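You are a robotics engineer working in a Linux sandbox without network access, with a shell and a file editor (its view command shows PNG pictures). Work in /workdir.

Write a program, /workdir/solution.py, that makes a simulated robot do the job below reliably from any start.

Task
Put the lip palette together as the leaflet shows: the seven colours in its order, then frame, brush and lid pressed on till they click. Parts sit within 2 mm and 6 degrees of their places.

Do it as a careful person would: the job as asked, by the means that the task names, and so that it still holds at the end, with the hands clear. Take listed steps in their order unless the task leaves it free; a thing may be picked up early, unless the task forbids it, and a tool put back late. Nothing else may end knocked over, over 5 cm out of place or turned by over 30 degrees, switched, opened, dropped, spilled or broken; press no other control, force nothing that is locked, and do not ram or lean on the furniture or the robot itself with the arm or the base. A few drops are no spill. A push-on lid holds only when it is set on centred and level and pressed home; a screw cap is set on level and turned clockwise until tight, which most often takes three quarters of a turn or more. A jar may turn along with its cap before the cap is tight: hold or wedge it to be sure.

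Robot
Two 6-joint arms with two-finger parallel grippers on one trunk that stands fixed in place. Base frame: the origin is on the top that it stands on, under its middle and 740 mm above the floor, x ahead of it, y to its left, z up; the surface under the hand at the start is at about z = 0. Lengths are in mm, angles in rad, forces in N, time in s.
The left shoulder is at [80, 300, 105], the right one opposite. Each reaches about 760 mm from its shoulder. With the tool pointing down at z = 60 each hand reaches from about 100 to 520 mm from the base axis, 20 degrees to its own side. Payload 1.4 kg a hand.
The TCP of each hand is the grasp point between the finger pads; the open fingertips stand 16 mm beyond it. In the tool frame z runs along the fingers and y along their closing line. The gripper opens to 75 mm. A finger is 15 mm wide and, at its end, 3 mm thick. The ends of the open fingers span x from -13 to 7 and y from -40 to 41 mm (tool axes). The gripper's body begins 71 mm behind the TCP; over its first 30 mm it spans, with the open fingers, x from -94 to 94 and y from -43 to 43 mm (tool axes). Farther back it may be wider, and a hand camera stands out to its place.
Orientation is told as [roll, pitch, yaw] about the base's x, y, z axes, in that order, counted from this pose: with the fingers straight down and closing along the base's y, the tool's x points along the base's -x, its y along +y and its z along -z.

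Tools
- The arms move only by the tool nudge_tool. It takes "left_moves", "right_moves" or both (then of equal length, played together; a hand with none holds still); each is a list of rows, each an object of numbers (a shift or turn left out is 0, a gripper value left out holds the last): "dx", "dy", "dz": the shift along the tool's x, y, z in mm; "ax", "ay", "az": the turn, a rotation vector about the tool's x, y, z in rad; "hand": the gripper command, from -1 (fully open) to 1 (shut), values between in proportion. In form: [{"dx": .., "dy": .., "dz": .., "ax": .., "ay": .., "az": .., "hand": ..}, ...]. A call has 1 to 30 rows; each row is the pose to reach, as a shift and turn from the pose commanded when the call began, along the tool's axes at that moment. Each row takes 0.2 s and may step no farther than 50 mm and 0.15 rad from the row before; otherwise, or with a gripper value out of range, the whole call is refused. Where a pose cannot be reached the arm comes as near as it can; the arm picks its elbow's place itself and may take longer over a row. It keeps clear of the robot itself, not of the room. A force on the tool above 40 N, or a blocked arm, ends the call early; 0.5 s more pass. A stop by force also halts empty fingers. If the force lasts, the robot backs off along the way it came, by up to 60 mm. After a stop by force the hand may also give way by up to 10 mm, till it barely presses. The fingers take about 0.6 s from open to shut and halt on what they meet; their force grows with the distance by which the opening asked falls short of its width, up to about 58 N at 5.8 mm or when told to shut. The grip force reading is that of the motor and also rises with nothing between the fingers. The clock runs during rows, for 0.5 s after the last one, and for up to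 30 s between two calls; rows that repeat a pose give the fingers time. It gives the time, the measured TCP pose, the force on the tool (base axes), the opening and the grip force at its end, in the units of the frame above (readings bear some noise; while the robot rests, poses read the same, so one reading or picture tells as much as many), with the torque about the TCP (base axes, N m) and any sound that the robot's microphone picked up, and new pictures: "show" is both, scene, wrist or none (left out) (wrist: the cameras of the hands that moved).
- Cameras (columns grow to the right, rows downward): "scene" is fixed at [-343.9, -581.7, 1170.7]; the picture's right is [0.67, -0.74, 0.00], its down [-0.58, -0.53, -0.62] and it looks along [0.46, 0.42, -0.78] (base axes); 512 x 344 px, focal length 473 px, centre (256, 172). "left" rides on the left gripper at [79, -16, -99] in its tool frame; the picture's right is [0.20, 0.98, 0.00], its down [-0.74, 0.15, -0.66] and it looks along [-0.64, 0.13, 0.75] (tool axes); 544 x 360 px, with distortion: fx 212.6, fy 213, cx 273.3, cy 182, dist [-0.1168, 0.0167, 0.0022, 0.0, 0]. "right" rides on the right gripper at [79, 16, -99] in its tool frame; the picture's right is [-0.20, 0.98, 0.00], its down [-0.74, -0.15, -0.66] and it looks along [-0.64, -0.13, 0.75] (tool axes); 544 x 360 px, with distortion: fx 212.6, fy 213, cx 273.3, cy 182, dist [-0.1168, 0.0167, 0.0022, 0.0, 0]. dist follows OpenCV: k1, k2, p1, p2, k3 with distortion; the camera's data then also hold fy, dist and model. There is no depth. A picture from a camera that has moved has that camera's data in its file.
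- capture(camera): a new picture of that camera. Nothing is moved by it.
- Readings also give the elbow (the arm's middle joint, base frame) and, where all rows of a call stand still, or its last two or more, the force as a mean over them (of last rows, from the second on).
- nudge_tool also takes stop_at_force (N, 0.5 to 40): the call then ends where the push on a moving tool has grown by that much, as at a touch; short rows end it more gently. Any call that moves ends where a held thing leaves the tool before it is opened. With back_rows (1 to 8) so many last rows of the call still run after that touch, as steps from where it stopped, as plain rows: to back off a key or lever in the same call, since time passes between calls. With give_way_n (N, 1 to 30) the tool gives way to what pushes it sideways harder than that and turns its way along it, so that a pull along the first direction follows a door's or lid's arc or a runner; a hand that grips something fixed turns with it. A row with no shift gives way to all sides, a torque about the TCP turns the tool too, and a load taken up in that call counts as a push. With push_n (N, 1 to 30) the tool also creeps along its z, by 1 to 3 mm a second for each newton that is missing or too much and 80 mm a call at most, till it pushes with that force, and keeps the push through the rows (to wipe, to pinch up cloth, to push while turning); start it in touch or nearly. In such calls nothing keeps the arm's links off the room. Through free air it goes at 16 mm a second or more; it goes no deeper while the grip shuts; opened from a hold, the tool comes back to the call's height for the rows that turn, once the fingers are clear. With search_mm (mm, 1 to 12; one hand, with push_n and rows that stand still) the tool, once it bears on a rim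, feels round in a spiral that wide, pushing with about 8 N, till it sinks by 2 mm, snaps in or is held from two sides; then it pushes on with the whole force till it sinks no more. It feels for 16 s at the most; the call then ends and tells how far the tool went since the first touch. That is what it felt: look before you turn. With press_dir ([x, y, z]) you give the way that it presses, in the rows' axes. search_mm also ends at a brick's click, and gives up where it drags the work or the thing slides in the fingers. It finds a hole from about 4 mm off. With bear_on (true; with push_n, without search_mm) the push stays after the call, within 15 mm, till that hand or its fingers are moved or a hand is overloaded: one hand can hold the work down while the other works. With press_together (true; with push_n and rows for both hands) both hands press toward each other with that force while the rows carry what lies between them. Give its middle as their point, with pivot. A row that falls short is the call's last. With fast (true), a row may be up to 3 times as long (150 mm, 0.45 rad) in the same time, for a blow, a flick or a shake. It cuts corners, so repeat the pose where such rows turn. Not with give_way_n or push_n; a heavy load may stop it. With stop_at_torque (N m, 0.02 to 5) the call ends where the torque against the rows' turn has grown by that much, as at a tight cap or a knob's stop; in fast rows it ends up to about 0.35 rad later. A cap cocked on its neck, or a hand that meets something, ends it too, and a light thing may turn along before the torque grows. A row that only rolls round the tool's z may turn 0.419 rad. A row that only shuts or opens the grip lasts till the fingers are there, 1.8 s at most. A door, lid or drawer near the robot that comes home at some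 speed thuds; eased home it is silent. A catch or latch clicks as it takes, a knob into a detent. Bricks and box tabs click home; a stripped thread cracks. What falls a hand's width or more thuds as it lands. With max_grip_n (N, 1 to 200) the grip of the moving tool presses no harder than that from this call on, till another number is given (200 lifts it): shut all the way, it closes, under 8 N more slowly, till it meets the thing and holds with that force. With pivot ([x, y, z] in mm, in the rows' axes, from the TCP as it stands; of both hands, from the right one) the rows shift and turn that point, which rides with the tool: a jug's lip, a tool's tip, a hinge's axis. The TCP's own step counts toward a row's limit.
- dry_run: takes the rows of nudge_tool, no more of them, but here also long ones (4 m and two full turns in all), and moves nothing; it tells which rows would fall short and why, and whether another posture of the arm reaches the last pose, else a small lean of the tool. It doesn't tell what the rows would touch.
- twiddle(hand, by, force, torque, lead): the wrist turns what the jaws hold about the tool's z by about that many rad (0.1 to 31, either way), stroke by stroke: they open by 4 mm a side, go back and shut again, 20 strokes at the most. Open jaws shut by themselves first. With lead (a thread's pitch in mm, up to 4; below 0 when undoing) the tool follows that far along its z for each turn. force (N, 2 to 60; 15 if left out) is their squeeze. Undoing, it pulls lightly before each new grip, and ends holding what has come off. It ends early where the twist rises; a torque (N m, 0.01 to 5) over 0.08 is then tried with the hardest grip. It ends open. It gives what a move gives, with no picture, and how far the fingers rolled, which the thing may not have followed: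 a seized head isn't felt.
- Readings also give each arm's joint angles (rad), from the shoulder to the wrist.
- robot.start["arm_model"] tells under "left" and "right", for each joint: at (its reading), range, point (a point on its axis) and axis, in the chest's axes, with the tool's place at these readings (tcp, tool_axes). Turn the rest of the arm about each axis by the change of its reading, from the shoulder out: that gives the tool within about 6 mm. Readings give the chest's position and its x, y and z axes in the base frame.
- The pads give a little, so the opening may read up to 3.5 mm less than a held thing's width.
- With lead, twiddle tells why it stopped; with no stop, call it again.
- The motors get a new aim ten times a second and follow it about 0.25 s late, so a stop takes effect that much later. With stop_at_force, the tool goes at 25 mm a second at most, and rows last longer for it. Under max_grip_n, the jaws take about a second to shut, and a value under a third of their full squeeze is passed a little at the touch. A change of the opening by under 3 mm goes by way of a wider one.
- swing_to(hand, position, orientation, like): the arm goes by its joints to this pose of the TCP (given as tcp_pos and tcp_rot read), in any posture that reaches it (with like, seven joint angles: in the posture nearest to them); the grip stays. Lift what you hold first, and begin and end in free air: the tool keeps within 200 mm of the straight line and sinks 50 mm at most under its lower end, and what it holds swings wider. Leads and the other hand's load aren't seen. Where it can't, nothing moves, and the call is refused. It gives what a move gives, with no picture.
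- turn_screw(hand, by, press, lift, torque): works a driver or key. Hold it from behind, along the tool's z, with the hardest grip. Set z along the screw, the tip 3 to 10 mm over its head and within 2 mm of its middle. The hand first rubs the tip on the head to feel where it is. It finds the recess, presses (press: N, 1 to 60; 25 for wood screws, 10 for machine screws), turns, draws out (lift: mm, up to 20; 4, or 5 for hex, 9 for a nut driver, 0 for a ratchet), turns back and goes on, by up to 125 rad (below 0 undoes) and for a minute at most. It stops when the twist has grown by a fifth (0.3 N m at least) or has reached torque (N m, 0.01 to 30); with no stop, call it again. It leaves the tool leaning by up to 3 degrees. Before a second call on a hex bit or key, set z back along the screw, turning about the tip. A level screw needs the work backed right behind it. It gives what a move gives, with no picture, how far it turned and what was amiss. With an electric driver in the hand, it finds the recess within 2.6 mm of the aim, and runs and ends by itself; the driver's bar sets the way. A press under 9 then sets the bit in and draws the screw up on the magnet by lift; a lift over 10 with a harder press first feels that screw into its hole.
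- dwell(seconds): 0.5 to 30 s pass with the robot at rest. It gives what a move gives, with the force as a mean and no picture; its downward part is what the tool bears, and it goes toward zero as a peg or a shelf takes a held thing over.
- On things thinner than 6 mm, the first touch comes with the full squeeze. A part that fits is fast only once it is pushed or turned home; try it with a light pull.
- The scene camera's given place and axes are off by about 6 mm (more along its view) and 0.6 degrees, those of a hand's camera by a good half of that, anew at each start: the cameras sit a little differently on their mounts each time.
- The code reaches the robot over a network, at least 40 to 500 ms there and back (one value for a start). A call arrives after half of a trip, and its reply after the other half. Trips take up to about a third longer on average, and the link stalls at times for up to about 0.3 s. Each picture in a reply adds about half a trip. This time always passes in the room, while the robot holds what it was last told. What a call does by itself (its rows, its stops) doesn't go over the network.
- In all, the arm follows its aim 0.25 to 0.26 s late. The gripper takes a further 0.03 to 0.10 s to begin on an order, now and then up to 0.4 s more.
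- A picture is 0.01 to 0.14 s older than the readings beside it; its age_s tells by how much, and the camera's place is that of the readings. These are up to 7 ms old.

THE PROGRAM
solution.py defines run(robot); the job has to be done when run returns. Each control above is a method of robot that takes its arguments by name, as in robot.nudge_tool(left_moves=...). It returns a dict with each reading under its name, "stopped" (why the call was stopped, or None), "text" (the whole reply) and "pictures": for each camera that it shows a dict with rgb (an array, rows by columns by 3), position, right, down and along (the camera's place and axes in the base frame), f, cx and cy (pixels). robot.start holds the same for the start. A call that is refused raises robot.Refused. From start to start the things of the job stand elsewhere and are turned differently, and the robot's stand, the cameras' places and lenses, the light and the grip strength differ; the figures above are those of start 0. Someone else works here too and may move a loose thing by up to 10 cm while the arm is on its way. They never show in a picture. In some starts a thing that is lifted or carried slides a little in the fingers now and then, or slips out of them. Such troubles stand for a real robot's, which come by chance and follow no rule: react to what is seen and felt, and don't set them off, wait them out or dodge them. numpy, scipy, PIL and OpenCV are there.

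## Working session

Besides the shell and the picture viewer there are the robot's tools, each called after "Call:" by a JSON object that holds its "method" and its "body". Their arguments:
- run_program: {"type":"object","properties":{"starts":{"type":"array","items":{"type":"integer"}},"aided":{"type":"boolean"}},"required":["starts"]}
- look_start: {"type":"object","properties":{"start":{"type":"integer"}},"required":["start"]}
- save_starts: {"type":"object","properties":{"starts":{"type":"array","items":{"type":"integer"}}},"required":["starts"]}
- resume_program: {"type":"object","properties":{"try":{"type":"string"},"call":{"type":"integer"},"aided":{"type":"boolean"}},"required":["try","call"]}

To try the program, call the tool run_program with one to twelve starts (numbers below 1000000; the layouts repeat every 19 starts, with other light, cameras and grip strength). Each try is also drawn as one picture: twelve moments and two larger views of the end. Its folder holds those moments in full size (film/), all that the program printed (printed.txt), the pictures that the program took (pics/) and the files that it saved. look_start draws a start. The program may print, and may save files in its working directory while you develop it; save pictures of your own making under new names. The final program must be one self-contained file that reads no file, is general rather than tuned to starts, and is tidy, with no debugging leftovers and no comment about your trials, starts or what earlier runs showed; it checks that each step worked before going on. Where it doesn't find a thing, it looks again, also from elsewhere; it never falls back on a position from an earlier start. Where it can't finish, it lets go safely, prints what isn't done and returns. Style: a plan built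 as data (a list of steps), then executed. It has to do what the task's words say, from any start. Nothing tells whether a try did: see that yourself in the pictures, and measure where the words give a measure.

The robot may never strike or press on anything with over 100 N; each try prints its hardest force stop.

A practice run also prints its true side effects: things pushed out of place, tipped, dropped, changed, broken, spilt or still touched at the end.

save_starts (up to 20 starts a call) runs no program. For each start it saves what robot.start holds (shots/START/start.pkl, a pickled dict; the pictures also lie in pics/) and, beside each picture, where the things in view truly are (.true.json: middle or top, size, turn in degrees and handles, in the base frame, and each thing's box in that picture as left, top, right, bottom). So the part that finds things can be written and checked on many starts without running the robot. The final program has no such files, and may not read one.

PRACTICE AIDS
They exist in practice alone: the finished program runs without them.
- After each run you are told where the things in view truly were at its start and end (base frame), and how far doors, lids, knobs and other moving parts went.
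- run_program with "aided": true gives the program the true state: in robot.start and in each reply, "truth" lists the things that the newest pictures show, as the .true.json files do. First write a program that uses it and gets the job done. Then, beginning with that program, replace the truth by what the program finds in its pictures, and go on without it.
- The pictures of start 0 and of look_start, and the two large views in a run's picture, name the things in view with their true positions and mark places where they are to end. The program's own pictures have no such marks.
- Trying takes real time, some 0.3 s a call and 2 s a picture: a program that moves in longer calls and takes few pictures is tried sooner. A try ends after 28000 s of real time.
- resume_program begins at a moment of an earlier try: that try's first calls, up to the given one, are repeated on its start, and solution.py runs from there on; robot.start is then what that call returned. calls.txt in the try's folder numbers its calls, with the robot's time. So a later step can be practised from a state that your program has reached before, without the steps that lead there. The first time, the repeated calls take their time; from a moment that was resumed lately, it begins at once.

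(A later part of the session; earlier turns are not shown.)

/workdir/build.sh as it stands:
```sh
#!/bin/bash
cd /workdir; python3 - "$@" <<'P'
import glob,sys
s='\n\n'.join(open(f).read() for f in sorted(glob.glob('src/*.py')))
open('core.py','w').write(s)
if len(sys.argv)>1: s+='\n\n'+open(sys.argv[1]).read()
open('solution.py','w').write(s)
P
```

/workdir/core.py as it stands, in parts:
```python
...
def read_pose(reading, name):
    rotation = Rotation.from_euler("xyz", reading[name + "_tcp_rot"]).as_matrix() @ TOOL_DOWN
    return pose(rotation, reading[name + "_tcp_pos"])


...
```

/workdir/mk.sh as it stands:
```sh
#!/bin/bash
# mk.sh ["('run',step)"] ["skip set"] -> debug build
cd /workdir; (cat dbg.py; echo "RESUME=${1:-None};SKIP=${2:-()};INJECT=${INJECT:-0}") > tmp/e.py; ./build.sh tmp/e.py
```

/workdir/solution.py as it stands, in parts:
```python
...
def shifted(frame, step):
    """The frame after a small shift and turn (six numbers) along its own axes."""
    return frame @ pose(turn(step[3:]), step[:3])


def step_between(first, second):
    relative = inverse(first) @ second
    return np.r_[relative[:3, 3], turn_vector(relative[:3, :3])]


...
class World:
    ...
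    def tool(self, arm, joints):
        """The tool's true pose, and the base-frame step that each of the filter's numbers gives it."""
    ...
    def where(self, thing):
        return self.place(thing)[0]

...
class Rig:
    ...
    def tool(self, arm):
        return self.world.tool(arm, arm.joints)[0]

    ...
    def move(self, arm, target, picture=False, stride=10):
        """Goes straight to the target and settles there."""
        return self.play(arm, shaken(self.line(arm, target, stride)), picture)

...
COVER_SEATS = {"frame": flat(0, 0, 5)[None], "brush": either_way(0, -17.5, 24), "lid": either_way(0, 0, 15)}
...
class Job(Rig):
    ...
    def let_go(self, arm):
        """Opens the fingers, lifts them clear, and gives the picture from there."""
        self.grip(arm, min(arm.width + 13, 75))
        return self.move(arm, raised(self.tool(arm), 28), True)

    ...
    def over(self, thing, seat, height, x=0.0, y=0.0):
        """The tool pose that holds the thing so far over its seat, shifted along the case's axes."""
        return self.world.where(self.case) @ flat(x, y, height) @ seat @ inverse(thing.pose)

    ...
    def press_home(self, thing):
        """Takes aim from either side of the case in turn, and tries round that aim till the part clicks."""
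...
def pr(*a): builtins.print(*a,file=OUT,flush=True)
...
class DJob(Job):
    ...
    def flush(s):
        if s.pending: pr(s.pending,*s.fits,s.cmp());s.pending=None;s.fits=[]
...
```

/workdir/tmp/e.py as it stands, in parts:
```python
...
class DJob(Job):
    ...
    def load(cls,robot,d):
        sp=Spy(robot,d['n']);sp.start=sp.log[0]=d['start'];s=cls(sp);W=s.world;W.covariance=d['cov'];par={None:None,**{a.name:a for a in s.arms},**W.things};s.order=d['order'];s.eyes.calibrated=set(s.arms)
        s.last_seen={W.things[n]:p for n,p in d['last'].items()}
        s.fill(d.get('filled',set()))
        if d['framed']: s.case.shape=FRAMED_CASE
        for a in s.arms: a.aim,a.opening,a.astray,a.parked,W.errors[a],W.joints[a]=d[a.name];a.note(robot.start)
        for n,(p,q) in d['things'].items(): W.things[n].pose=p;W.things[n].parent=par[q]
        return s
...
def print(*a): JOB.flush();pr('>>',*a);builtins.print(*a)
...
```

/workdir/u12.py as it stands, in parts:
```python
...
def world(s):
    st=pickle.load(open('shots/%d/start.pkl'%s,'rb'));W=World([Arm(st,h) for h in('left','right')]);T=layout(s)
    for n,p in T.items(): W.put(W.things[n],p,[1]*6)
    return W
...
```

```bash
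cd /workdir && grep -A40 "== step 12" runs/029_start105/out.txt | cut -c1-230; python3 - <<'E'
import pickle
L=pickle.load(open('/workdir/runs/029_start105/log.pkl','rb'))
for i in (167,168,169,170): print(i,[l for l in L[i]['text'].split('\n') if 'heard' in l or 'force' in l],[ (t['name'],t['centre'],t['tilt'],t['foot_top_z']) for t in L[i].get('truth',[]) if 'lid' in t['name']])
E
grep -c "heard: pop" runs/0[2]*/out.txt | grep -v ":0"; ls runs/029_start105; cat runs/029_start105/printed.txt
```

```text
== step 12 ('press_on', 'lid') after call 153 t1044 
   ALLOWS right [186.3   1.   34.7] lean 0.00 (8,) True
   PICK lid right lean 0.00 o 73.0 at [-21.2   0.   19.5]
155 r nuP [ 309.  -286.4   68.8] Fz-0 w75  lid:0.77/80 | T [ 310 -266    5] -97 t0 d [ 0.8  0.8 -0.3] 0.3
156 r nuP [ 308.6 -285.3   42.8] Fz-1 w75  lid:0.77/77 | T [ 310 -266    5] -97 t0 d [ 0.8  0.8 -0.3] 0.2
157 r nu [ 307.3 -285.9   24.2] Fz1 w75  | T [ 310 -266    5] -97 t0 d [ 0.8  0.8 -0.3] 0.2
158 r nu [ 307.9 -286.1   24.1] Fz-0 w58  | T [ 310 -266    5] -97 t0 d [ 0.4  0.9 -0.3] 0.2
159 r nuP [ 307.5 -286.1   50. ] Fz-0 w58  lid:0.82/51 | T [ 309 -266   30] -97 t0 d [0.7 0.6 0.3] -0.0
   ALLOWS right [186.2   1.2  34.6] lean 0.01 (0,) True
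161 r nuP [254.4   0.8  59.9] Fz0 w58  lid:0.82/52 cas:0.66/110 | T [254  21  41] -90 t0 inC [ 1. 69.] dC [-0.3  0.3 -0.1] 0.2
162 r nuP [252.1   0.7  53.2] Fz-1 w58  lid:0.74/51 cas:0.66/104 | T [251  21  34] -90 t0 inC [ 1. 66.] dC [-0.5  0.6 -0.8] 0.1
163 r nuP [185.2   1.   53.7] Fz-2 w58  lid:0.80/52 | T [185  22  34] -90 t0 inC [0. 0.] dC [ 0.1  0.2 -0.3] -0.1
164 r nu [185.5   1.3  35.8] Fz1 w58  | T [185  22  16] -90 t1 inC [0. 0.] dC [-0.2  0.6 -0. ] 0.1
165 r nu [185.2   1.   35.4] Fz4 w58  | T [185  21  16] -90 t1 inC [1. 0.] dC [-0.9  0.4 -0.5] 0.1
166 r nu [184.5   1.4  34.9] Fz7 w58  | T [185  21  15] -90 t1 inC [1. 0.] dC [-1.5 -0.4  0.2] 0.3
167 r nu [184.6   1.7  33.4] Fz9 w58  heard: snap | T [185  22  15] -90 t0 inC [0. 0.]
168 r nu [184.8   1.2  34.2] Fz-0 w58  | T [185  22  15] -90 t0 inC [0. 0.]
169 r nu [184.8   1.   34.3] Fz-0 w71  heard: pop | T [185  22  15] -90 t0 inC [0. 0.]
170 r nuP [184.9   1.9  62.5] Fz-0 w71  | T [185  22  15] -90 t0 inC [0. 0.]
== step 13 ('withdraw',) after call 170 t1130 
171 r nu [ 358.3 -429.6  109.4] Fz-1 w75  | T [185  22  15] -90 t0 inC [0. 0.]
172 r nu [ 210.3 -590.3  129.7] Fz0 w75  | T [185  22  15] -90 t0 inC [0. 0.]
>> The palette is put together.
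end t1144
167 ['left_wrist_force: [0.6, -0.6, 0.0]', 'left_finger_force: 0.0', 'right_wrist_force: [0.5, -1.5, 8.7]', 'right_finger_force: 33.6', 'heard: snap'] [('clear palette lid', [185.0, 22.0, 24.0], 0, [15.0, 32.0])]
168 ['left_wrist_force: [-0.5, 0.0, 0.2]', 'left_finger_force: 0.0', 'right_wrist_force: [-0.2, -0.7, -0.4]', 'right_finger_force: 33.6'] [('clear palette lid', [185.0, 22.0, 24.0], 0, [15.0, 32.0])]
169 ['left_wrist_force: [-0.4, -0.8, 0.9]', 'left_mean force: [-0.13, -0.21, -0.13]', 'left_finger_force: 0.0', 'right_wrist_force: [-0.2, 0.3, -0.1]', 'right_mean force: [0.12, -0.27, -0.59]', 'right_finger_force: 0.0', 'heard: pop'] [('clear palette lid', [185.0, 22.0, 24.0], 0, [15.0, 32.0])]
170 ['left_wrist_force: [-0.7, 0.1, -0.7]', 'left_finger_force: 0.1', 'right_wrist_force: [1.2, 1.8, -0.3]', 'right_finger_force: 0.1'] [('clear palette lid', [185.0, 22.0, 24.0], 0, [15.0, 32.0])]
runs/028_start58/out.txt:1
runs/028_start61/out.txt:1
runs/029_start105/out.txt:1
calls.txt
film
film.png
log.pkl
out.txt
pics
printed.txt
solution.py
states.pkl
lay: the pink has been moved
The palette is put together.
```

View /workdir/runs/029_start105/film.png

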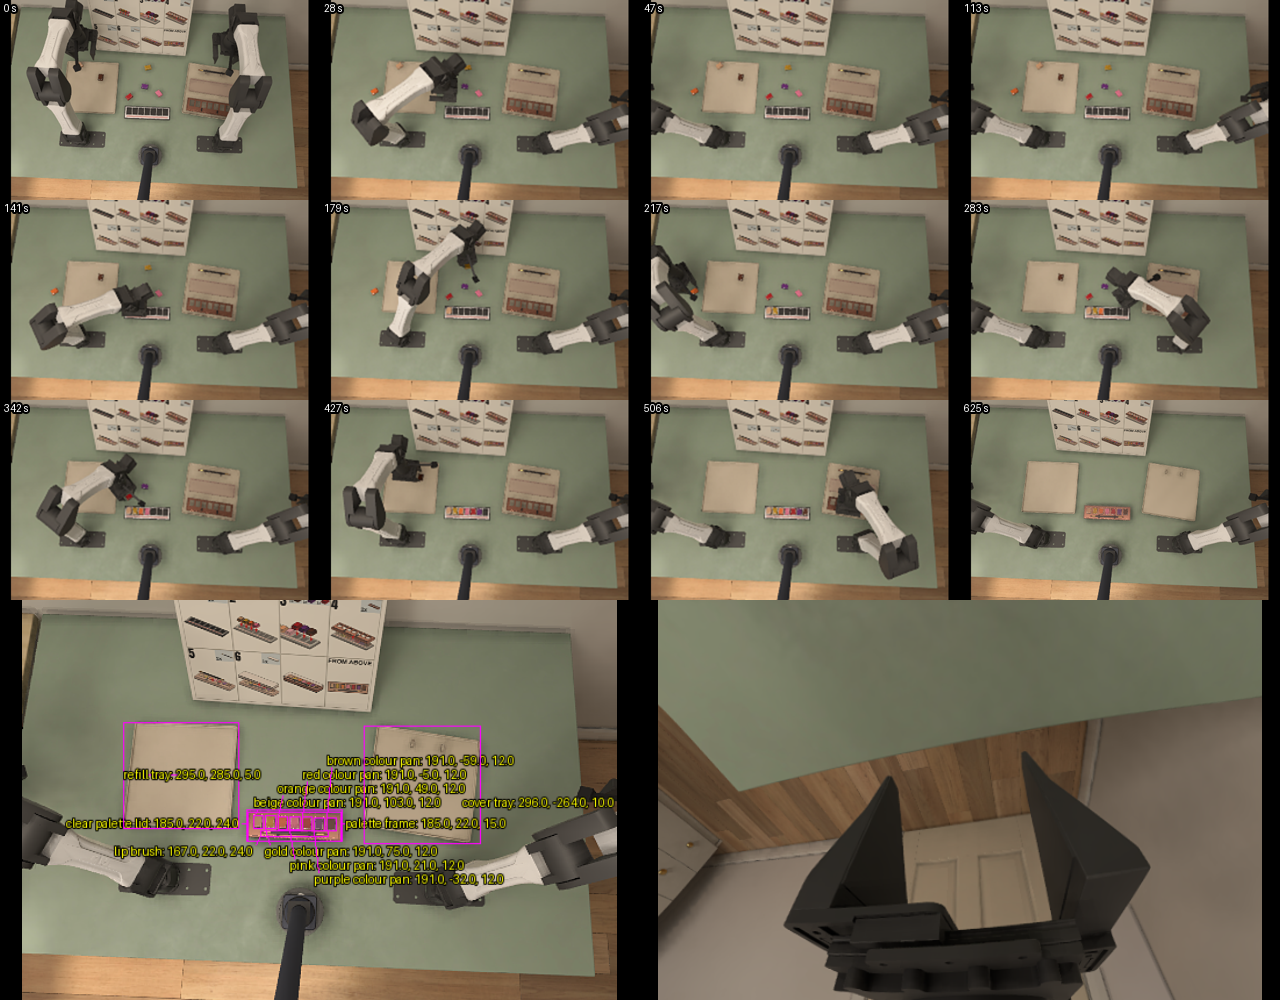

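```bash
cd /workdir && for r in 028_start58 028_start61; do grep -B9 -A4 "heard: pop" runs/$r/out.txt | cut -c1-200; echo; done; cat runs/0*/out.txt | grep -o "heard: [a-z ,;]*" | sort | uniq -c; python3 - <<'E'
import pickle
L=pickle.load(open('/workdir/runs/029_start105/log.pkl','rb'))
for i in (166,167,168,169,170): print(i,L[i]['time'],L[i]['right_tcp_pos'],L[i]['right_tcp_rot'],L[i]['right_wrist_torque'],L[i]['right_wrist_force'],L[i]['right_width'],[{k:round(v,3) for k,v in r.items()} for r in L[i]['call'][1]['right_moves']][-1:],len(L[i]['call'][1]['right_moves']))
print(L[169]['truth'] if 'truth' in L[169] else '')
E
```

```text
440 r nuP [252.3 -60.   44.3] Fz-1 w58  lid:0.73/65 cas:0.71/70 | T [263 -38  24] -112 t0 inC [  43.6 -121.1] dC [ 0.4 -1.  -0.4] -0.6
441 r nuP [319.2 -31.8  59.7] Fz-1 w58  lid:0.60/65 cas:0.61/107 | T [326  -9  41] -104 t0 inC [  0.2 -66.9] dC [-0.4 -0.9 -1.3] 0.4
442 r nuP [319.1 -31.9  52.5] Fz0 w58  lid:0.62/65 cas:0.66/103 | T [326 -10  33] -104 t0 inC [  1.2 -66.7] dC [-0.9 -0.9 -0.5] -0.0
443 r nuP [384.5 -48.8  53.6] Fz-1 w58  lid:0.75/65 | T [391 -26  35] -104 t1 inC [1.  0.2] dC [-0.2 -0.2 -0.7] 0.0
444 r nu [383.5 -47.8  34.3] Fz-0 w58  | T [391 -26  16] -104 t0 inC [0. 0.] dC [ 0.2 -0.9 -1. ] 0.1
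445 r nu [384.5 -49.1  33.9] Fz2 w58  | T [391 -26  16] -104 t0 inC [0. 0.] dC [ 1.1  0.5 -1.4] -0.0
446 r nu [383.9 -48.6  33.8] Fz5 w58  | T [391 -26  15] -104 t1 inC [0. 0.] dC [ 0.6 -0.2 -0.3] 0.2
447 r nu [384.  -48.6  33.2] Fz6 w58  | T [391 -26  15] -104 t1 inC [0. 0.] dC [ 0.7 -0.  -0.9] 0.2
448 r nu [383.8 -47.7  31.9] Fz10 w58  heard: snap | T [391 -26  15] -104 t0 inC [0. 0.]
449 r nu [383.7 -47.9  32.6] Fz0 w58  heard: pop | T [391 -26  15] -104 t0 inC [0. 0.]
450 r nu [384.5 -47.1  32.6] Fz0 w71  | T [391 -26  15] -104 t0 inC [0. 0.]
451 r nuP [384.6 -47.9  60. ] Fz-2 w71  | T [391 -26  15] -104 t0 inC [0. 0.]
== step 13 ('withdraw',) after call 451 t2762 
452 r nu [ 278.1 -557.8  122. ] Fz0 w75  | T [391 -26  15] -104 t0 inC [0. 0.]

218 l nuP [297.1 278.6  45.7] Fz0 w7  bru:0.52/32 cas:0.50/124 | T [297 268  34] 90 t11 inC [  2. -18.] dC [-2.3 -0.2 -0.7] -0.1
219 l nu [297.5 276.   35.5] Fz2 w7  | T [298 265  24] 90 t11 inC [  5. -17.] dC [-2.7 -0.6 -1. ] -0.1
220 l nu [297.2 275.3  35.3] Fz5 w7  | T [298 265  24] 90 t12 inC [  5. -17.] dC [-2.  -0.8 -1.2] -0.3
221 l nu [297.5 275.6  34.9] Fz11 w7  | T [298 265  24] 90 t12 inC [  5. -17.] dC [-2.4 -0.5 -1.6] -0.2
222 l nu [297.9 276.2  55.7] Fz-1 w7  | T [298 266  44] 90 t12 inC [  4. -17.] dC [-2.  -0.3 -0.8] 0.2
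223 l nuP [297.4 277.4  61.5] Fz0 w7  bru:0.63/31 cas:0.49/133 | T [298 268  50] 90 t11 inC [  2. -17.] dC [-1.9 -0.6 -0.7] 0.1
224 l nuP [296.9 277.5  46.7] Fz-1 w7  bru:0.51/32 cas:0.50/124 | T [297 267  35] 90 t11 inC [  3. -18.] dC [-2.4 -0.5 -1. ] -0.1
225 l nu [297.1 280.3  35.6] Fz0 w7  | T [297 269  24] 90 t11 inC [  1. -18.] dC [-3.1 -0.  -1. ] -0.0
226 l nu [296.8 279.6  35. ] Fz5 w7  heard: snap | T [297 270  24] 90 t12 inC [  0. -18.]
227 l nu [296.9 279.5  35.5] Fz1 w7  heard: pop | T [297 269  24] 90 t12 inC [  1. -18.]
228 l nu [296.2 279.7  35.7] Fz0 w20  | T [297 269  24] 90 t11 inC [  1. -18.]
229 l nuP [296.7 280.3  62.8] Fz2 w20  | T [297 269  24] 90 t11 inC [  1. -18.]
== step 12 ('press_on', 'lid') after call 229 t1562 
   PICK lid left lean 0.00 o 73.0 at [21.2 -0.  19.5]

      3 heard: pop 
      3 heard: snap
    121 heard: snap 
      2 heard: snap stops so far
      3 heard: snap, pop 
166 606.3 [185.8, -1.9, 36.9] [-0.014, -0.001, 1.547] [-0.17, 0.31, 0.01] [1.2, 0.4, 7.0] 58.0 [{'dx': -0.11, 'dy': 0.157, 'dz': 5.978, 'ax': 0.0, 'ay': -0.0, 'az': 0.0, 'hand': 1.0}] 7
167 608.3 [185.7, -1.4, 35.4] [-0.012, -0.009, 1.546] [-0.07, 0.36, -0.02] [0.5, -1.5, 8.7] 58.0 [{'dx': -0.102, 'dy': 0.159, 'dz': 5.973, 'ax': 0.0, 'ay': -0.0, 'az': -0.0, 'hand': 1.0}] 7
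168 610.2 [186.0, -1.8, 36.2] [-0.01, -0.01, 1.545] [-0.09, 0.09, 0.01] [-0.2, -0.7, -0.4] 58.0 [{'dx': -0.315, 'dy': -0.225, 'dz': -17.439, 'ax': -0.002, 'ay': -0.015, 'az': -0.003, 'hand': 1.0}] 7
169 611.8 [185.9, -2.1, 36.4] [-0.01, -0.009, 1.545] [0.04, -0.01, 0.01] [-0.2, 0.3, -0.1] 71.1 [{'dx': 0.0, 'dy': 0.0, 'dz': 0.0, 'ax': 0.0, 'ay': 0.0, 'az': 0.0, 'hand': -0.893}] 4
170 614.0 [186.2, -1.4, 64.6] [-0.012, -0.007, 1.543] [0.0, 0.01, -0.04] [1.2, 1.8, -0.3] 71.1 [{'dx': 0.741, 'dy': -0.811, 'dz': -28.769, 'ax': -0.002, 'ay': 0.001, 'az': 0.001, 'hand': -0.893}] 8
[{'name': 'palette case', 'centre': [185.0, 22.0, 5.0], 'size': [204.0, 58.0, 9.0], 'yaw': -90.0, 'tilt': 0, 'foot_top_z': [0.0, 9.0]}, {'name': 'beige colour pan', 'centre': [191.0, 103.0, 12.0], 'size': [22.0, 30.0, 14.0], 'yaw': -90.0, 'tilt': 0, 'foot_top_z': [5.0, 19.0]}, {'name': 'gold colour pan', 'centre': [191.0, 75.0, 12.0], 'size': [22.0, 30.0, 14.0], 'yaw': -90.0, 'tilt': 0, 'foot_top_z': [5.0, 19.0]}, {'name': 'orange colour pan', 'centre': [191.0, 49.0, 12.0], 'size': [22.0, 30.0, 14.0], 'yaw': -90.0, 'tilt': 0, 'foot_top_z': [5.0, 19.0]}, {'name': 'pink colour pan', 'centre': [191.0, 21.0, 12.0], 'size': [22.0, 30.0, 14.0], 'yaw': 90.0, 'tilt': 0, 'foot_top_z': [5.0, 19.0]}, {'name': 'red colour pan', 'centre': [191.0, -5.0, 12.0], 'size': [22.0, 30.0, 14.0], 'yaw': 90.0, 'tilt': 0, 'foot_top_z': [5.0, 19.0]}, {'name': 'purple colour pan', 'centre': [191.0, -32.0, 12.0], 'size': [22.0, 30.0, 14.0], 'yaw': 90.0, 'tilt': 0, 'foot_top_z': [5.0, 19.0]}, {'name': 'brown colour pan', 'centre': [191.0, -59.0, 12.0], 'size': [22.0, 30.0, 14.0], 'yaw': -90.0, 'tilt': 0, 'foot_top_z': [5.0, 19.0]}, {'name': 'palette frame', 'centre': [185.0, 22.0, 15.0], 'size': [204.0, 58.0, 20.0], 'yaw': -90.0,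 'tilt': 0, 'foot_top_z': [5.0, 25.0]}, {'name': 'lip brush', 'centre': [167.0, 22.0, 24.0], 'size': [150.0, 8.0, 8.0], 'yaw': -90.0, 'tilt': 11, 'foot_top_z': [19.0, 28.0]}, {'name': 'clear palette lid', 'centre': [185.0, 22.0, 24.0], 'size': [204.0, 58.0, 17.0], 'yaw': -90.0, 'tilt': 0, 'foot_top_z': [15.0, 32.0]}, {'name': 'cover tray', 'centre': [296.0, -264.0, 10.0], 'size': [240.0, 240.0, 20.0], 'yaw': -97.0, 'tilt': 0, 'foot_top_z': [0.0, 20.0]}, {'name': 'refill tray', 'centre': [295.0, 285.0, 5.0], 'size': [240.0, 240.0, 9.0], 'yaw': -90.0, 'tilt': 0, 'foot_top_z': [0.0, 9.0]}, {'name': 'palette leaflet', 'centre': [565.0, 63.0, 133.0], 'size': [420.0, 193.0, 265.0], 'yaw': -92.0, 'tilt': 0, 'foot_top_z': [0.0, 265.0]}]
```

```bash
cd /workdir && grep -B5 -A4 "snap, pop" runs/0*/out.txt | cut -c6-200; grep -l "heard" runs/0*/out.txt | wc -l; python3 - <<'E'
import pickle,glob
for d in sorted(glob.glob('/workdir/runs/02*')):
    try: L=pickle.load(open(d+'/log.pkl','rb'))
    except Exception as e: continue
    for i,r in enumerate(L):
        if 'pop' in r.get('text',''): print(d[-12:],i,[l for l in r['text'].split('\n') if 'heard' in l], r.get('heard'))
E
```

```text
025_start37/out.txt-148 r nuP [ 188.7 -143.2   52.1] Fz-1 w58  lid:0.64/51 cas:0.59/113 | T [ 207 -148   33] 167 t1 inC [ -1.1 -61.8] dC [ 0.6 -1.2  0.6] -0.0
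025_start37/out.txt-149 r nuP [203.6 -83.3  52.6] Fz-0 w58  lid:0.80/51 | T [223 -89  34] 166 t1 inC [ 1.2 -0.7] dC [-0.8 -0.6 -0.2] 0.9
025_start37/out.txt-150 r nu [203.  -82.1  34.2] Fz2 w58  | T [222 -87  16] 167 t1 inC [-0.2  1. ] dC [-0.3 -1.2 -0.5] -0.0
025_start37/out.txt-151 r nu [202.7 -81.4  33.9] Fz6 w58  | T [222 -87  16] 167 t0 inC [-0.2  1. ] dC [-0.8 -0.5 -0.9] 0.2
025_start37/out.txt-152 r nu [202.5 -81.2  33.3] Fz10 w58  | T [222 -87  16] 167 t0 inC [-0.2  1. ] dC [-1.  -0.2 -1.5] 0.2
025_start37/out.txt:153 r nu [202.3 -82.1  32.1] Fz14 w58  heard: snap, pop | T [222 -88  15] 167 t0 inC [0. 0.]
025_start37/out.txt-154 r nu [201.9 -82.1  33. ] Fz1 w58  | T [222 -88  15] 167 t0 inC [0. 0.]
025_start37/out.txt-155 r nu [202.5 -82.1  33. ] Fz0 w72  | T [222 -88  15] 167 t0 inC [0. 0.]
025_start37/out.txt-156 r nu [201.3 -82.2  62. ] Fz-1 w72  | T [222 -88  15] 167 t0 inC [0. 0.]
025_start37/out.txt-== step 13 ('withdraw',) after call 156 t1010 

028_start57/out.txt-281 r nuP [147.3 -90.3  60.3] Fz-0 w58  lid:0.66/69 SLID[-0.1 -0.1  1.1 -0.1  0.5  0.1] cas:0.56/122 | T [145 -73  40] -76 t0 inC [  3.  -66.7] dC [-0.6 -0.2  0.2] -0.3
028_start57/out.txt-282 r nuP [146.5 -89.8  53.1] Fz-1 w58  lid:0.59/70 ~lid:0.60/75/m26 cas:0.52/108 | T [143 -72  32] -75 t1 inC [  1.5 -68.4] dC [-0.6  0.6  1.5] -0.8
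028_start57/out.txt-283 r nuP [211.9 -72.9  54.2] Fz0 w58  lid:0.81/72 | T [208 -54  33] -75 t1 inC [-0.2 -1. ] dC [0.8 1.  0.8] -1.2
028_start57/out.txt-284 r nu [212.1 -72.7  36.4] Fz2 w58  | T [209 -54  15] -75 t1 inC [0. 0.] dC [0.4 0.3 1. ] -1.1
028_start57/out.txt-285 r nu [211.3 -72.5  36. ] Fz5 w58  | T [209 -54  15] -75 t1 inC [0. 0.] dC [ 0.1 -0.3  0.6] -1.0
028_start57/out.txt:286 r nu [211.8 -72.2  34.3] Fz10 w58  heard: snap, pop | T [208 -54  15] -76 t1 inC [-0.2 -1. ]
028_start57/out.txt-287 r nu [211.5 -72.3  35. ] Fz1 w58  | T [208 -54  15] -76 t1 inC [-0.2 -1. ]
028_start57/out.txt-288 r nu [211.6 -72.   35. ] Fz1 w71  | T [209 -54  15] -76 t0 inC [0. 0.]
028_start57/out.txt-289 r nuP [211.5 -72.6  62. ] Fz1 w71  | T [209 -54  15] -76 t0 inC [0. 0.]
028_start57/out.txt-== step 13 ('withdraw',) after call 289 t1920 

029_start108/out.txt-156 r nuP [ 196.6 -147.4   52.7] Fz-1 w58  lid:0.84/63 cas:0.69/106 | T [ 218 -149   34] -5 t1 inC [ -0.1 -67.3] dC [-0.2 -0.5 -0.1] 0.0
029_start108/out.txt-157 r nuP [202.5 -80.8  51.8] Fz-1 w58  lid:0.85/63 | T [225 -83  34] -5 t1 inC [ 1.1 -0.9] dC [-1.3  0.1 -0.9] -0.0
029_start108/out.txt-158 r nu [202.4 -80.2  33.5] Fz1 w58  | T [224 -82  16] -5 t0 inC [0. 0.] dC [-0.4  0.1 -1.2] 0.0
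029_start108/out.txt-159 r nu [202.5 -80.4  33.4] Fz6 w58  | T [224 -82  16] -5 t0 inC [0. 0.] dC [-0.2 -0.  -1.3] -0.0
029_start108/out.txt-160 r nu [202.4 -80.1  33.2] Fz10 w58  | T [224 -82  16] -5 t0 inC [0. 0.] dC [-0.4  0.3 -1.5] -0.0
029_start108/out.txt:161 r nu [202.  -80.5  32. ] Fz14 w58  heard: snap, pop | T [224 -83  15] -5 t1 inC [ 0.1 -1. ]
029_start108/out.txt-162 r nu [202.2 -80.7  32.9] Fz1 w58  | T [224 -83  15] -5 t1 inC [ 0.1 -1. ]
029_start108/out.txt-163 r nu [202.6 -81.   32.9] Fz0 w72  | T [224 -82  15] -5 t0 inC [0. 0.]
029_start108/out.txt-164 r nuP [201.7 -81.3  60.6] Fz-0 w72  | T [224 -82  15] -5 t0 inC [0. 0.]
029_start108/out.txt-== step 13 ('withdraw',) after call 164 t1128 
47
/025_start37 153 ['heard: snap, pop'] snap, pop
/028_start57 286 ['heard: snap, pop'] snap, pop
/028_start58 449 ['heard: pop'] pop
/028_start61 227 ['heard: pop'] pop
029_start105 169 ['heard: pop'] pop
029_start108 161 ['heard: snap, pop'] snap, pop
```

```bash
cd /workdir; cat > tmp/tq.py <<'E'
import pickle,glob,sys,re
from core import *
np.set_printoptions(precision=2,suppress=True,linewidth=200)
for d in sorted(sum((glob.glob('/workdir/runs/%s*'%p) for p in sys.argv[2:]),[])):
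    try: L=pickle.load(open(d+'/log.pkl','rb'))
    except Exception as e: continue
    for i,r in enumerate(L):
        if 'snap' in str(r.get('heard')):
            h='right' if 'right_moves' in r['call'][1] else 'left'
            w=r[h+'_width'];kind='B' if w<10 else 'F' if w<57.4 else 'L'
            if kind!=sys.argv[1]: continue
            o=[]
            for j in (i-1,i,i+1):
                R=read_pose(L[j],h)[:3,:3];o.append('F%s T%s'%((R.T@L[j][h+'_wrist_force']).round(1),R.T@L[j][h+'_wrist_torque']))
            print(d[-12:],i,h[0],*o,'gf%.0f'%r[h+'_finger_force'],'POP' if any('pop' in str(x.get('heard')) for x in L[i:i+4]) else '')
E
PYTHONPATH=. python3 tmp/tq.py L 024 025 026 027 028 029
```

```text
Traceback (most recent call last):
  File "/workdir/tmp/tq.py", line 2, in <module>
    from core import *
  File "/workdir/core.py", line 13, in <module>
    import cv2
ModuleNotFoundError: No module named 'cv2'
```

```bash
cd /workdir && cp tmp/tq.py tq.py && python3 tq.py L 024 025 026 027 028 029
```

```text
/024_start20 171 r F[ 3.   1.6 -6.8] T[-0.29  0.18  0.05] F[ 0.3  1.  -9.3] T[-0.36 -0.08 -0.03] F[ 1.5  1.  -0.5] T[-0.16 -0.06 -0.02] gf35 
/024_start23 191 l F[-1.3  0.8 -6.6] T[ 0.3  -0.11 -0.01] F[ -2.2   0.3 -10.8] T[ 0.41 -0.24 -0.04] F[-0.6 -3.  -0.7] T[ 0.13  0.04 -0.03] gf35 
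/024_start24 153 r F[-1.6 -0.2 -7.5] T[-0.33  0.3  -0.  ] F[-1.  -0.8 -8.9] T[-0.38 -0.18 -0.03] F[ 2.5  0.9 -0.6] T[-0.04 -0.32 -0.01] gf34 
/024_start25 219 r F[ 0.9  2.4 -3.6] T[-0.15  0.09  0.04] F[-0.6 -0.6 -9.8] T[-0.32  0.11  0.02] F[1.3 3.7 0.5] T[-0.09  0.18 -0.01] gf37 
/024_start31 189 r F[-1.7  0.4 -4.9] T[ 0.29  0.12 -0.02] F[-0.4 -0.1 -7.6] T[ 0.43 -0.05  0.02] F[-0.9  0.4 -1.4] T[ 0.19 -0.   -0.05] gf37 
/025_start26 186 r F[ 1.6  0.4 -7.1] T[-0.06 -0.12  0.01] F[  2.2  -0.4 -10.4] T[ 0.05 -0.21 -0.06] F[0.7 0.5 0.3] T[ 0.11  0.26 -0.05] gf33 
/025_start29 158 r F[-0.4 -1.  -6.3] T[-0.26  0.11  0.08] F[ 0.7 -0.9 -8.8] T[-0.37  0.06 -0.05] F[ 0.1 -0.3 -1.1] T[-0.08  0.03  0.01] gf34 
/025_start30 164 r F[-0.  -0.7 -6.7] T[-0.25  0.16 -0.01] F[ -2.4  -0.9 -10.8] T[-0.36  0.3  -0.01] F[ 3.5  0.9 -0.1] T[-0.12  0.22  0.  ] gf37 
/025_start32 158 r F[-0.4 -0.  -9.6] T[ 0.35 -0.12 -0.02] F[ -0.5  -0.9 -14.2] T[ 0.51 -0.07 -0.02] F[ 1.7 -1.3  0.1] T[ 0.1   0.06 -0.04] gf36 
/025_start34 175 r F[-2.1  0.3 -7.5] T[ 0.34  0.14 -0.01] F[ -0.8   0.5 -10.2] T[ 0.41 -0.06  0.07] F[-2.7  2.1 -1.1] T[ 0.13  0.16 -0.01] gf35 
/025_start36 187 l F[-1.   1.4 -9.6] T[-0.24 -0.31  0.1 ] F[ -0.2   1.9 -13.1] T[-0.46 -0.42  0.06] F[ 0.2 -0.6 -1.2] T[-0.19 -0.05  0.  ] gf34 
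/025_start37 153 r F[ 0.6 -2.1 -9.8] T[-0.17 -0.27  0.06] F[  0.1  -0.7 -14.5] T[ 0.12 -0.34  0.06] F[-1.5  0.4 -1.4] T[ 0.17  0.2  -0.05] gf34 POP
/025_start54 226 l F[-1.6  1.1 -5.5] T[ 0.25  0.16 -0.03] F[ -1.9  -0.6 -10.4] T[0.22 0.1  0.03] F[-0.  -0.6 -0.6] T[ 0.17  0.22 -0.01] gf34 
/026_start27 174 r F[-1.  -0.7 -7. ] T[-0.09  0.12  0.02] F[ -2.2   0.6 -10.4] T[ 0.27  0.39 -0.04] F[ 1.1 -0.6  0. ] T[0.05 0.23 0.  ] gf38 
/026_start28 173 r F[-0.1 -2.4 -7.1] T[-0.19 -0.22 -0.  ] F[ -1.3  -0.7 -10.1] T[ 0.48 -0.02 -0.11] F[-0.6  0.1 -1. ] T[ 0.12 -0.1  -0.01] gf35 
/026_start33 161 r F[ 1.  -2.9 -6.1] T[ 0.26  0.12 -0.05] F[-1.   1.4 -8.8] T[ 0.39  0.01 -0.04] F[-3.4  6.1 -1.1] T[0.18 0.03 0.  ] gf32 
/026_start36 153 l F[ 1.2 -0.8 -5.8] T[-0.31 -0.26 -0.02] F[ 0.7  1.2 -8.9] T[-0.36 -0.28 -0.01] F[ 0.4 -0.4 -1. ] T[-0.16 -0.08 -0.02] gf33 
/027_start38 274 r F[-0.6 -0.5 -6.1] T[-0.3   0.15  0.05] F[ 1.3  0.2 -8. ] T[-0.35 -0.1   0.05] F[-1.7 -1.4 -1.7] T[-0.15  0.18  0.06] gf35 
/027_start41 469 r F[-2.9 -0.2 -6.4] T[-0.01  0.26 -0.08] F[  0.3   4.4 -10.7] T[ 0.19  0.23 -0.13] F[-1.2 -1.2 -0.9] T[ 0.09 -0.07 -0.02] gf34 
/028_start40 279 r F[-1.5  1.3 -6.9] T[ 0.28  0.14 -0.01] F[ 2.2 -3.4 -7. ] T[ 0.27  0.09 -0.04] F[-5.5  4.7 -1.6] T[ 0.21  0.35 -0.02] gf40 
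/028_start44 236 r F[ 0.2 -1.1 -4.1] T[-0.24  0.05 -0.04] F[-1.3 -0.8 -8.3] T[-0.33 -0.03  0.02] F[-0.  -0.  -1.2] T[-0.12  0.06 -0.08] gf37 
/028_start57 286 r F[ 1.5  0.4 -5. ] T[-0.28  0.12 -0.05] F[-1.7 -1.4 -9.8] T[-0.39  0.04  0.02] F[ 0.4 -0.2 -1. ] T[-0.13  0.05 -0.  ] gf35 POP
/028_start58 448 r F[-0.2 -0.2 -6.2] T[-0.3   0.17  0.05] F[-3.3 -2.5 -9.5] T[-0.41  0.26  0.06] F[ 2.2  1.3 -0.3] T[-0.09 -0.01  0.02] gf36 POP
/028_start61 238 l F[-0.8 -1.  -0.2] T[-0.02  0.03  0.06] F[-0.1 -0.9 -0.5] T[-0.01  0.02 -0.01] F[ 1.2  0.7 -0.1] T[0.   0.01 0.01] gf0 
/028_start69 296 r F[ -0.8   1.5 -11.9] T[0.52 0.07 0.01] F[ -1.1   0.4 -15. ] T[ 0.65  0.04 -0.07] F[ 1.2 -0.5 -0.8] T[0.16 0.14 0.01] gf37 
029_start100 157 r F[ 0.7 -0.7 -4.6] T[-0.15  0.21  0.02] F[-0.5  0.4 -8.2] T[-0.32  0.19  0.01] F[ 0.8 -0.4 -0.1] T[-0.11  0.02 -0.01] gf34 
029_start101 184 r F[ -1.4   4.1 -12.5] T[ 0.36  0.07 -0.04] F[ -1.5  -0.8 -16.7] T[-0.49  0.19  0.07] F[ 1.2  0.9 -1.3] T[-0.1  -0.09 -0.  ] gf36 
029_start102 175 r F[-0.4 -1.7 -6.7] T[-0.29  0.11 -0.01] F[  1.1  -2.  -12.2] T[-0.25 -0.19 -0.02] F[ 2.3 -0.9  2.3] T[-0.08 -0.13 -0.03] gf32 
029_start103 182 r F[-0.5 -0.1 -8.2] T[ 0.06  0.12 -0.04] F[ -2.5   1.5 -11.9] T[ 0.32  0.36 -0.02] F[ 1.6 -1.   0.1] T[ 0.06  0.17 -0.07] gf37 
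029_start104 177 r F[ 0.4 -2.3 -7.3] T[ 0.06 -0.19 -0.  ] F[ -1.   -1.6 -10.6] T[ 0.38 -0.15 -0.02] F[-0.6  0.1 -0.9] T[ 0.15 -0.19  0.01] gf34 
029_start105 167 r F[-0.4 -1.3 -7. ] T[-0.31  0.18 -0.01] F[ 1.4 -0.6 -8.7] T[-0.36  0.08  0.02] F[0.7 0.2 0.4] T[-0.09  0.09 -0.01] gf34 POP
029_start106 167 r F[ 0.2  0.2 -4.4] T[-0.2   0.06  0.  ] F[ 0.3 -0.  -6.6] T[-0.27 -0.01  0.03] F[-0.7 -0.  -0.3] T[-0.13  0.09  0.05] gf37 
029_start107 190 r F[-1.3  1.4 -6.3] T[ 0.38  0.14 -0.02] F[-1.9  3.7 -8.6] T[ 0.48  0.15 -0.06] F[-1.3  1.7 -1.8] T[ 0.18  0.14 -0.02] gf36 
029_start108 161 r F[ -0.6   0.2 -10.1] T[ 0.34 -0.16 -0.03] F[ -0.1  -0.7 -13.6] T[ 0.47 -0.16 -0.03] F[-0.5 -0.5 -0.8] T[0.15 0.18 0.01] gf36 POP
029_start109 151 r F[-0.7 -0.8 -6.1] T[0.3  0.09 0.01] F[-1.8  0.5 -9.7] T[ 0.41  0.05 -0.04] F[ 0.5 -0.9 -0.1] T[0.11 0.15 0.01] gf33 
029_start110 179 r F[-2.4  1.5 -7.9] T[ 0.34  0.2  -0.07] F[-5.2  3.3 -9.5] T[ 0.41  0.27 -0.  ] F[-1.   1.2 -1. ] T[ 0.17  0.08 -0.04] gf36 
/029_start64 181 r F[  1.    0.5 -10.5] T[-0.02 -0.11 -0.01] F[  1.1  -0.5 -15.1] T[-0.01 -0.07 -0.01] F[ 0.2 -0.3 -0.4] T[-0.05  0.24  0.02] gf33 
```

```bash
cd /workdir && grep "== step 1[0-2]" runs/029_start108/out.txt runs/029_start105/out.txt; cat > tmp/exp1.py <<'E'
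def TZ(s):
    s.flush();t=s.robot.truth;r=s.robot.log[-1];a=s.a
    R=s.tool(a)[:3,:3];pr('      ',{n:(t[n]['foot_top_z'][0],t[n]['tilt']) for n in('case','frame','brush','lid')},'T',(R.T@r[a.name+'_wrist_torque']*100).round(),'F',(R.T@a.force).round(1))
def exp(s,name):
    thing=s.things[name];s.press_home(thing);a=s.a=thing.parent;TZ(s)
    seat=min(COVER_SEATS[name],key=lambda q:np.linalg.norm(step_between(s.world.where(s.case)@q,s.world.where(thing))[3:]))
    def last(k=1): return ' '.join(str(r.get('heard')) for r in s.robot.log[-k:])
    def pull():
        pr('PULL');s.move(a,s.tool(a));TZ(s);s.move(a,s.over(thing,seat,8),stride=3);TZ(s);s.move(a,s.over(thing,seat,-2),stride=3);TZ(s)
    def repress():
        pr('REPRESS')
        for depth in (7,13,19,25,32):
            s.move(a,s.over(thing,seat,-depth),stride=3);TZ(s)
            if 'snap' in last(): break
    pull()
    for k,(ax,ang) in enumerate([(0,.03),(0,-.03),(0,.06),(0,-.06),(1,.03),(1,-.03),(2,.04),(0,.1),(0,-.1)]):
        pr('TWIST',ax,ang);n=len(s.robot.log)
        v=np.zeros(6);v[3+ax]=ang
        s.move(a,s.over(thing,seat,-19),stride=3);TZ(s);s.move(a,shifted(s.over(thing,seat,-19),v),stride=3);TZ(s);s.move(a,s.over(thing,seat,-2),stride=3);TZ(s)
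        if 'pop' in last(len(s.robot.log)-n): pull();repress()
    s.let_go(a);TZ(s)
DJob.press_on=exp
E
./mk.sh "('029_start108',12)"; cat tmp/exp1.py >> solution.py
```

```text
runs/029_start108/out.txt:== step 10 ('press_on', 'frame') after call 119 t892 
runs/029_start108/out.txt:== step 11 ('press_on', 'brush') after call 134 t979 
runs/029_start108/out.txt:== step 12 ('press_on', 'lid') after call 147 t1045 
runs/029_start105/out.txt:== step 10 ('press_on', 'frame') after call 121 t909 
runs/029_start105/out.txt:== step 11 ('press_on', 'brush') after call 139 t991 
runs/029_start105/out.txt:== step 12 ('press_on', 'lid') after call 153 t1044 
```

Call:
{"method": "resume_program", "body": {"try": "029_start108", "call": 147, "aided": true}}

```text
start 108: the program ran to its end; ended at 719 s after 48 calls; force stops 0; side effects: none; picture: runs/030_start108/film.png
truly, at the start (base frame, mm): palette case middle [224.0, -82.0, 5.0], turned -5.0 degrees; beige colour pan middle [428.0, 193.0, 12.0], turned 44.0 degrees; gold colour pan middle [253.0, 276.0, 7.0], turned -152.0 degrees; orange colour pan middle [189.0, 160.0, 7.0], turned 50.0 degrees; pink colour pan middle [286.0, 332.0, 7.0], turned -95.0 degrees; red colour pan middle [422.0, 133.0, 12.0], turned 78.0 degrees; purple colour pan middle [330.0, 217.0, 12.0], turned 95.0 degrees; brown colour pan middle [420.0, -226.0, 7.0], turned 5.0 degrees; palette frame middle [221.0, -196.0, 10.0], turned -163.0 degrees; lip brush middle [383.0, -406.0, 19.0], turned -84.0 degrees; clear palette lid middle [310.0, -413.0, 13.0], turned -84.0 degrees; cover tray middle [296.0, -415.0, 10.0], turned -84.0 degrees; refill tray middle [345.0, 135.0, 5.0], turned -90.0 degrees; palette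 leaflet middle [615.0, -129.0, 133.0], turned -90.0 degrees
truly, at the end (base frame, mm): beige colour pan middle [144.0, -72.0, 12.0], turned -5.0 degrees; gold colour pan middle [170.0, -74.0, 12.0], turned 175.0 degrees; orange colour pan middle [198.0, -76.0, 12.0], turned -5.0 degrees; pink colour pan middle [224.0, -78.0, 12.0], turned 175.0 degrees; red colour pan middle [252.0, -80.0, 12.0], turned -5.0 degrees; purple colour pan middle [279.0, -82.0, 12.0], turned 175.0 degrees; brown colour pan middle [305.0, -85.0, 12.0], turned -5.0 degrees; palette frame middle [224.0, -84.0, 15.0], turned -5.0 degrees; lip brush middle [223.0, -101.0, 24.0], turned -5.0 degrees; clear palette lid middle [224.0, -84.0, 24.0], turned -5.0 degrees; cover tray middle [296.0, -415.0, 10.0], turned -84.0 degrees
The palette is put together.
```

```bash
cd /workdir && sed -e 's/| T.*//' runs/030_start108/out.txt | awk '/^       /{printf "%s\n",$0;next}{printf "%s ",$0}' | sed -e "s/  */ /g; s/'//g" | cut -c1-260 | tail -n 42
```

```text
== step 12 (press_on, lid) after call 147 t0 PICK lid right lean 0.00 o 73.0 at [21.2 -0. 19.5] 148 r nu [ 307.3 -392. 68.2] Fz-1 w75 149 r nuP [ 307.8 -391.7 68.2] Fz1 w75 lid:0.79/73 150 r nuP [ 307. -393.2 41. ] Fz1 w75 lid:0.77/73 151 r nu [ 307.4 -392.8 2
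PULL 162 r nu [203.4 -80.8 32.8] Fz2 w58 {case: (0.0, 0), frame: (5.0, 0), brush: (19.0, 11), lid: (15.0, 0)} T [18. 4. 5.] F [ 0.7 -0.8 -1.5]
163 r nu [202.3 -82.9 34.5] Fz-6 w58 {case: (0.0, 1), frame: (5.0, 1), brush: (20.0, 12), lid: (15.0, 1)} T [-4. 1. -2.] F [-0.2 -0.5 6.1]
164 r nu [202.2 -82.6 32.8] Fz0 w58 {case: (0.0, 1), frame: (5.0, 1), brush: (20.0, 12), lid: (15.0, 1)} T [-11. -3. -2.] F [-0.4 -0.6 -0.5]
TWIST 0 0.03 165 r nu [202.2 -82.9 31.8] Fz14 w58 {case: (0.0, 0), frame: (5.0, 0), brush: (19.0, 11), lid: (15.0, 0)} T [42. 10. -6.] F [ -1.8 -0.7 -14. ]
166 r nu [202.4 -82.5 31.8] Fz12 w58 {case: (0.0, 1), frame: (5.0, 1), brush: (20.0, 12), lid: (15.0, 1)} T [-37. -12. 8.] F [ 0.1 -4.7 -11.9]
167 r nu [202.5 -82.5 32.7] Fz2 w58 {case: (0.0, 0), frame: (5.0, 0), brush: (19.0, 12), lid: (15.0, 0)} T [-10. -13. 4.] F [ 0.8 -0.8 -1.9]
TWIST 0 -0.03 168 r nu [202.2 -82.6 31.7] Fz14 w58 {case: (0.0, 0), frame: (5.0, 0), brush: (19.0, 11), lid: (15.0, 0)} T [22. 0. -3.] F [ -2. -2.2 -14.2]
169 r nu [202.2 -83.4 32.3] Fz15 w58 {case: (0.0, 1), frame: (5.0, 1), brush: (19.0, 10), lid: (15.0, 2)} T [57. -5. 1.] F [ -1.6 -0.3 -14.6]
170 r nu [202.4 -82.3 32.6] Fz2 w58 {case: (0.0, 0), frame: (5.0, 1), brush: (19.0, 12), lid: (15.0, 1)} T [-11. -11. -2.] F [ 0.3 -0.1 -2. ]
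TWIST 0 0.06 171 r nu [202.3 -82.5 31.7] Fz14 w58 {case: (0.0, 0), frame: (5.0, 0), brush: (19.0, 11), lid: (15.0, 0)} T [ 25. -36. 6.] F [ 0.7 -1. -13.9]
172 r nu [202.4 -81.2 32.8] Fz14 w58 {case: (0.0, 2), frame: (5.0, 2), brush: (21.0, 13), lid: (15.0, 2)} T [-34. -18. 6.] F [ 0.2 -2.3 -13.7]
173 r nu [202.4 -82. 32.6] Fz2 w58 {case: (0.0, 0), frame: (5.0, 0), brush: (19.0, 12), lid: (15.0, 1)} T [ -9. -16. 5.] F [-0. -1.4 -2.4]
TWIST 0 -0.06 174 r nu [202.1 -82.2 31.7] Fz14 w58 {case: (0.0, 0), frame: (5.0, 0), brush: (19.0, 11), lid: (15.0, 0)} T [56. 1. -8.] F [ -1. -0. -13.5]
175 r nu [202.2 -83.7 32.7] Fz15 w58 {case: (0.0, 3), frame: (5.0, 3), brush: (19.0, 8), lid: (15.0, 3)} T [62. -5. 1.] F [ -1.7 0.5 -15. ]
176 r nu [202.5 -82.4 32.3] Fz2 w58 {case: (0.0, 0), frame: (5.0, 0), brush: (19.0, 12), lid: (15.0, 0)} T [-15. -19. 2.] F [ 1.6 -1.2 -1.8]
TWIST 1 0.03 177 r nu [202.1 -82.2 31.6] Fz14 w58 {case: (0.0, 0), frame: (5.0, 0), brush: (19.0, 11), lid: (15.0, 0)} T [59. 16. -8.] F [ -1.5 -0.1 -13.6]
178 r nu [203.1 -82.6 31.8] Fz14 w58 {case: (0.0, 0), frame: (5.0, 0), brush: (19.0, 11), lid: (15.0, 0)} T [ 30. -44. 4.] F [ 0.5 0.8 -14.4]
179 r nu [202.5 -82.2 32.3] Fz2 w58 {case: (0.0, 0), frame: (5.0, 0), brush: (19.0, 11), lid: (15.0, 0)} T [-11. 25. -5.] F [-2.4 -0.2 -1.8]
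TWIST 1 -0.03 180 r nu [202.2 -82. 31.6] Fz14 w58 {case: (0.0, 0), frame: (5.0, 0), brush: (19.0, 11), lid: (15.0, 0)} T [53. 10. -9.] F [ -1.1 -3.2 -13.7]
181 r nu [202. -82.3 31.1] Fz12 w58 {case: (0.0, 0), frame: (5.0, 0), brush: (19.0, 11), lid: (15.0, 0)} T [-15. -5. 9.] F [ -0.7 -2.2 -11.9]
182 r nu [203. -82.2 32.4] Fz1 w58 {case: (0.0, 1), frame: (5.0, 1), brush: (19.0, 12), lid: (15.0, 1)} T [-10. -13. 8.] F [-0.2 0.3 -0.8]
TWIST 2 0.04 183 r nu [202.2 -82.2 31.2] Fz14 w58 {case: (0.0, 0), frame: (5.0, 0), brush: (19.0, 11), lid: (15.0, 0)} T [44. -3. 2.] F [ -0.6 -0.3 -13.8]
184 r nu [202.4 -82. 31.5] Fz13 w58 {case: (0.0, 0), frame: (5.0, 0), brush: (19.0, 11), lid: (15.0, 0)} T [ 45. 5. -34.] F [ -0. -1.5 -12.6]
185 r nu [202.2 -81.7 32.1] Fz1 w58 {case: (0.0, 0), frame: (5.0, 0), brush: (19.0, 12), lid: (15.0, 0)} T [-10. 4. 2.] F [ 0.8 -2.1 -0.7]
TWIST 0 0.1 186 r nu [202.2 -82.1 31.3] Fz13 w58 {case: (0.0, 0), frame: (5.0, 0), brush: (19.0, 11), lid: (15.0, 0)} T [47. -3. -2.] F [ -0.5 1.4 -13.3]
187 r nu [202.6 -79.6 32.9] Fz13 w58 {case: (0.0, 4), frame: (5.0, 4), brush: (22.0, 15), lid: (15.0, 4)} T [-29. -16. 8.] F [ -0.8 -1.4 -13. ]
188 r nu [202.9 -82. 32.4] Fz1 w58 {case: (0.0, 0), frame: (5.0, 0), brush: (19.0, 12), lid: (15.0, 0)} T [-12. -13. 8.] F [ 1.9 0. -1.4]
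TWIST 0 -0.1 189 r nu [202.4 -81.9 31.3] Fz13 w58 {case: (0.0, 0), frame: (5.0, 0), brush: (19.0, 11), lid: (15.0, 0)} T [ 30. -14. 1.] F [ -0. 0.6 -13.4]
190 r nu [201.8 -84.2 33.3] Fz16 w58 {case: (0.0, 5), frame: (5.0, 5), brush: (20.0, 6), lid: (15.0, 5)} T [67. -2. -7.] F [ -0.7 0.9 -16.3]
191 r nu [203. -81.6 32.2] Fz2 w58 {case: (0.0, 0), frame: (5.0, 0), brush: (19.0, 12), lid: (15.0, 0)} T [-11. -10. 3.] F [ 0.1 -0.3 -1.7]
192 r nu [202.6 -81.9 31.8] Fz0 w71 193 r nuP [203.5 -82.4 58.8] Fz-0 w71 {case: (0.0, 0), frame: (5.0, 0), brush: (19.0, 11), lid: (15.0, 0)} T [ 4. -1. 4.] F [0.4 0.8 0.2]
== step 13 (withdraw,) after call 193 t229 194 r nu [ 298.3 -510.8 118.1] Fz-1 w75 195 r nu [ 210.8 -590. 129.4] Fz0 w75 >> The palette is put together. end t235 
```

```bash
cd /workdir && grep "heard" runs/030_start108/out.txt | cut -c1-150; sed -n 160,163p runs/029_start108/calls.txt | cut -c1-150; cat > solution.py <<'E'
def run(robot):
    f=open('out.txt','w')
    def show(tag,r):
        t={x['name'].split()[-1]:(x['foot_top_z'][0],x['tilt']) for x in r.get('truth',[]) if x['name'].split()[-1] in('case','frame','brush','lid')}
        print(tag,r['right_tcp_pos'],r['right_wrist_force'],r['right_width'],r.get('heard'),t,file=f,flush=True)
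    show('start',robot.start)
    def go(tag,dz,hand=1,n=6):
        show(tag,robot.nudge_tool(right_moves=[dict(dz=dz*min(1,(i+1)/(n-2)),hand=hand) for i in range(n)],show='wrist'))
    go('relax',-24)
    go('pull',-6);go('pull',-6);go('pull',-8);go('pull',-8)
    go('down',26,n=12)
    for k in range(5): go('press',6)
    go('relax',-28)
    go('pull',-6);go('pull',-6);go('pull',-8);go('pull',-8);go('down',26,n=12)
E
```

```text
161 r nu [202.6 -80.4  32.1] Fz13 w58  heard: snap, pop | T [224 -82  15] -5 t1 inC [0. 0.] dC [-0.2 -0.  -1.6] 0.0
160 629.5 s nudge_tool
161 631.5 s nudge_tool
162 633.6 s nudge_tool
163 635.3 s nudge_tool
```

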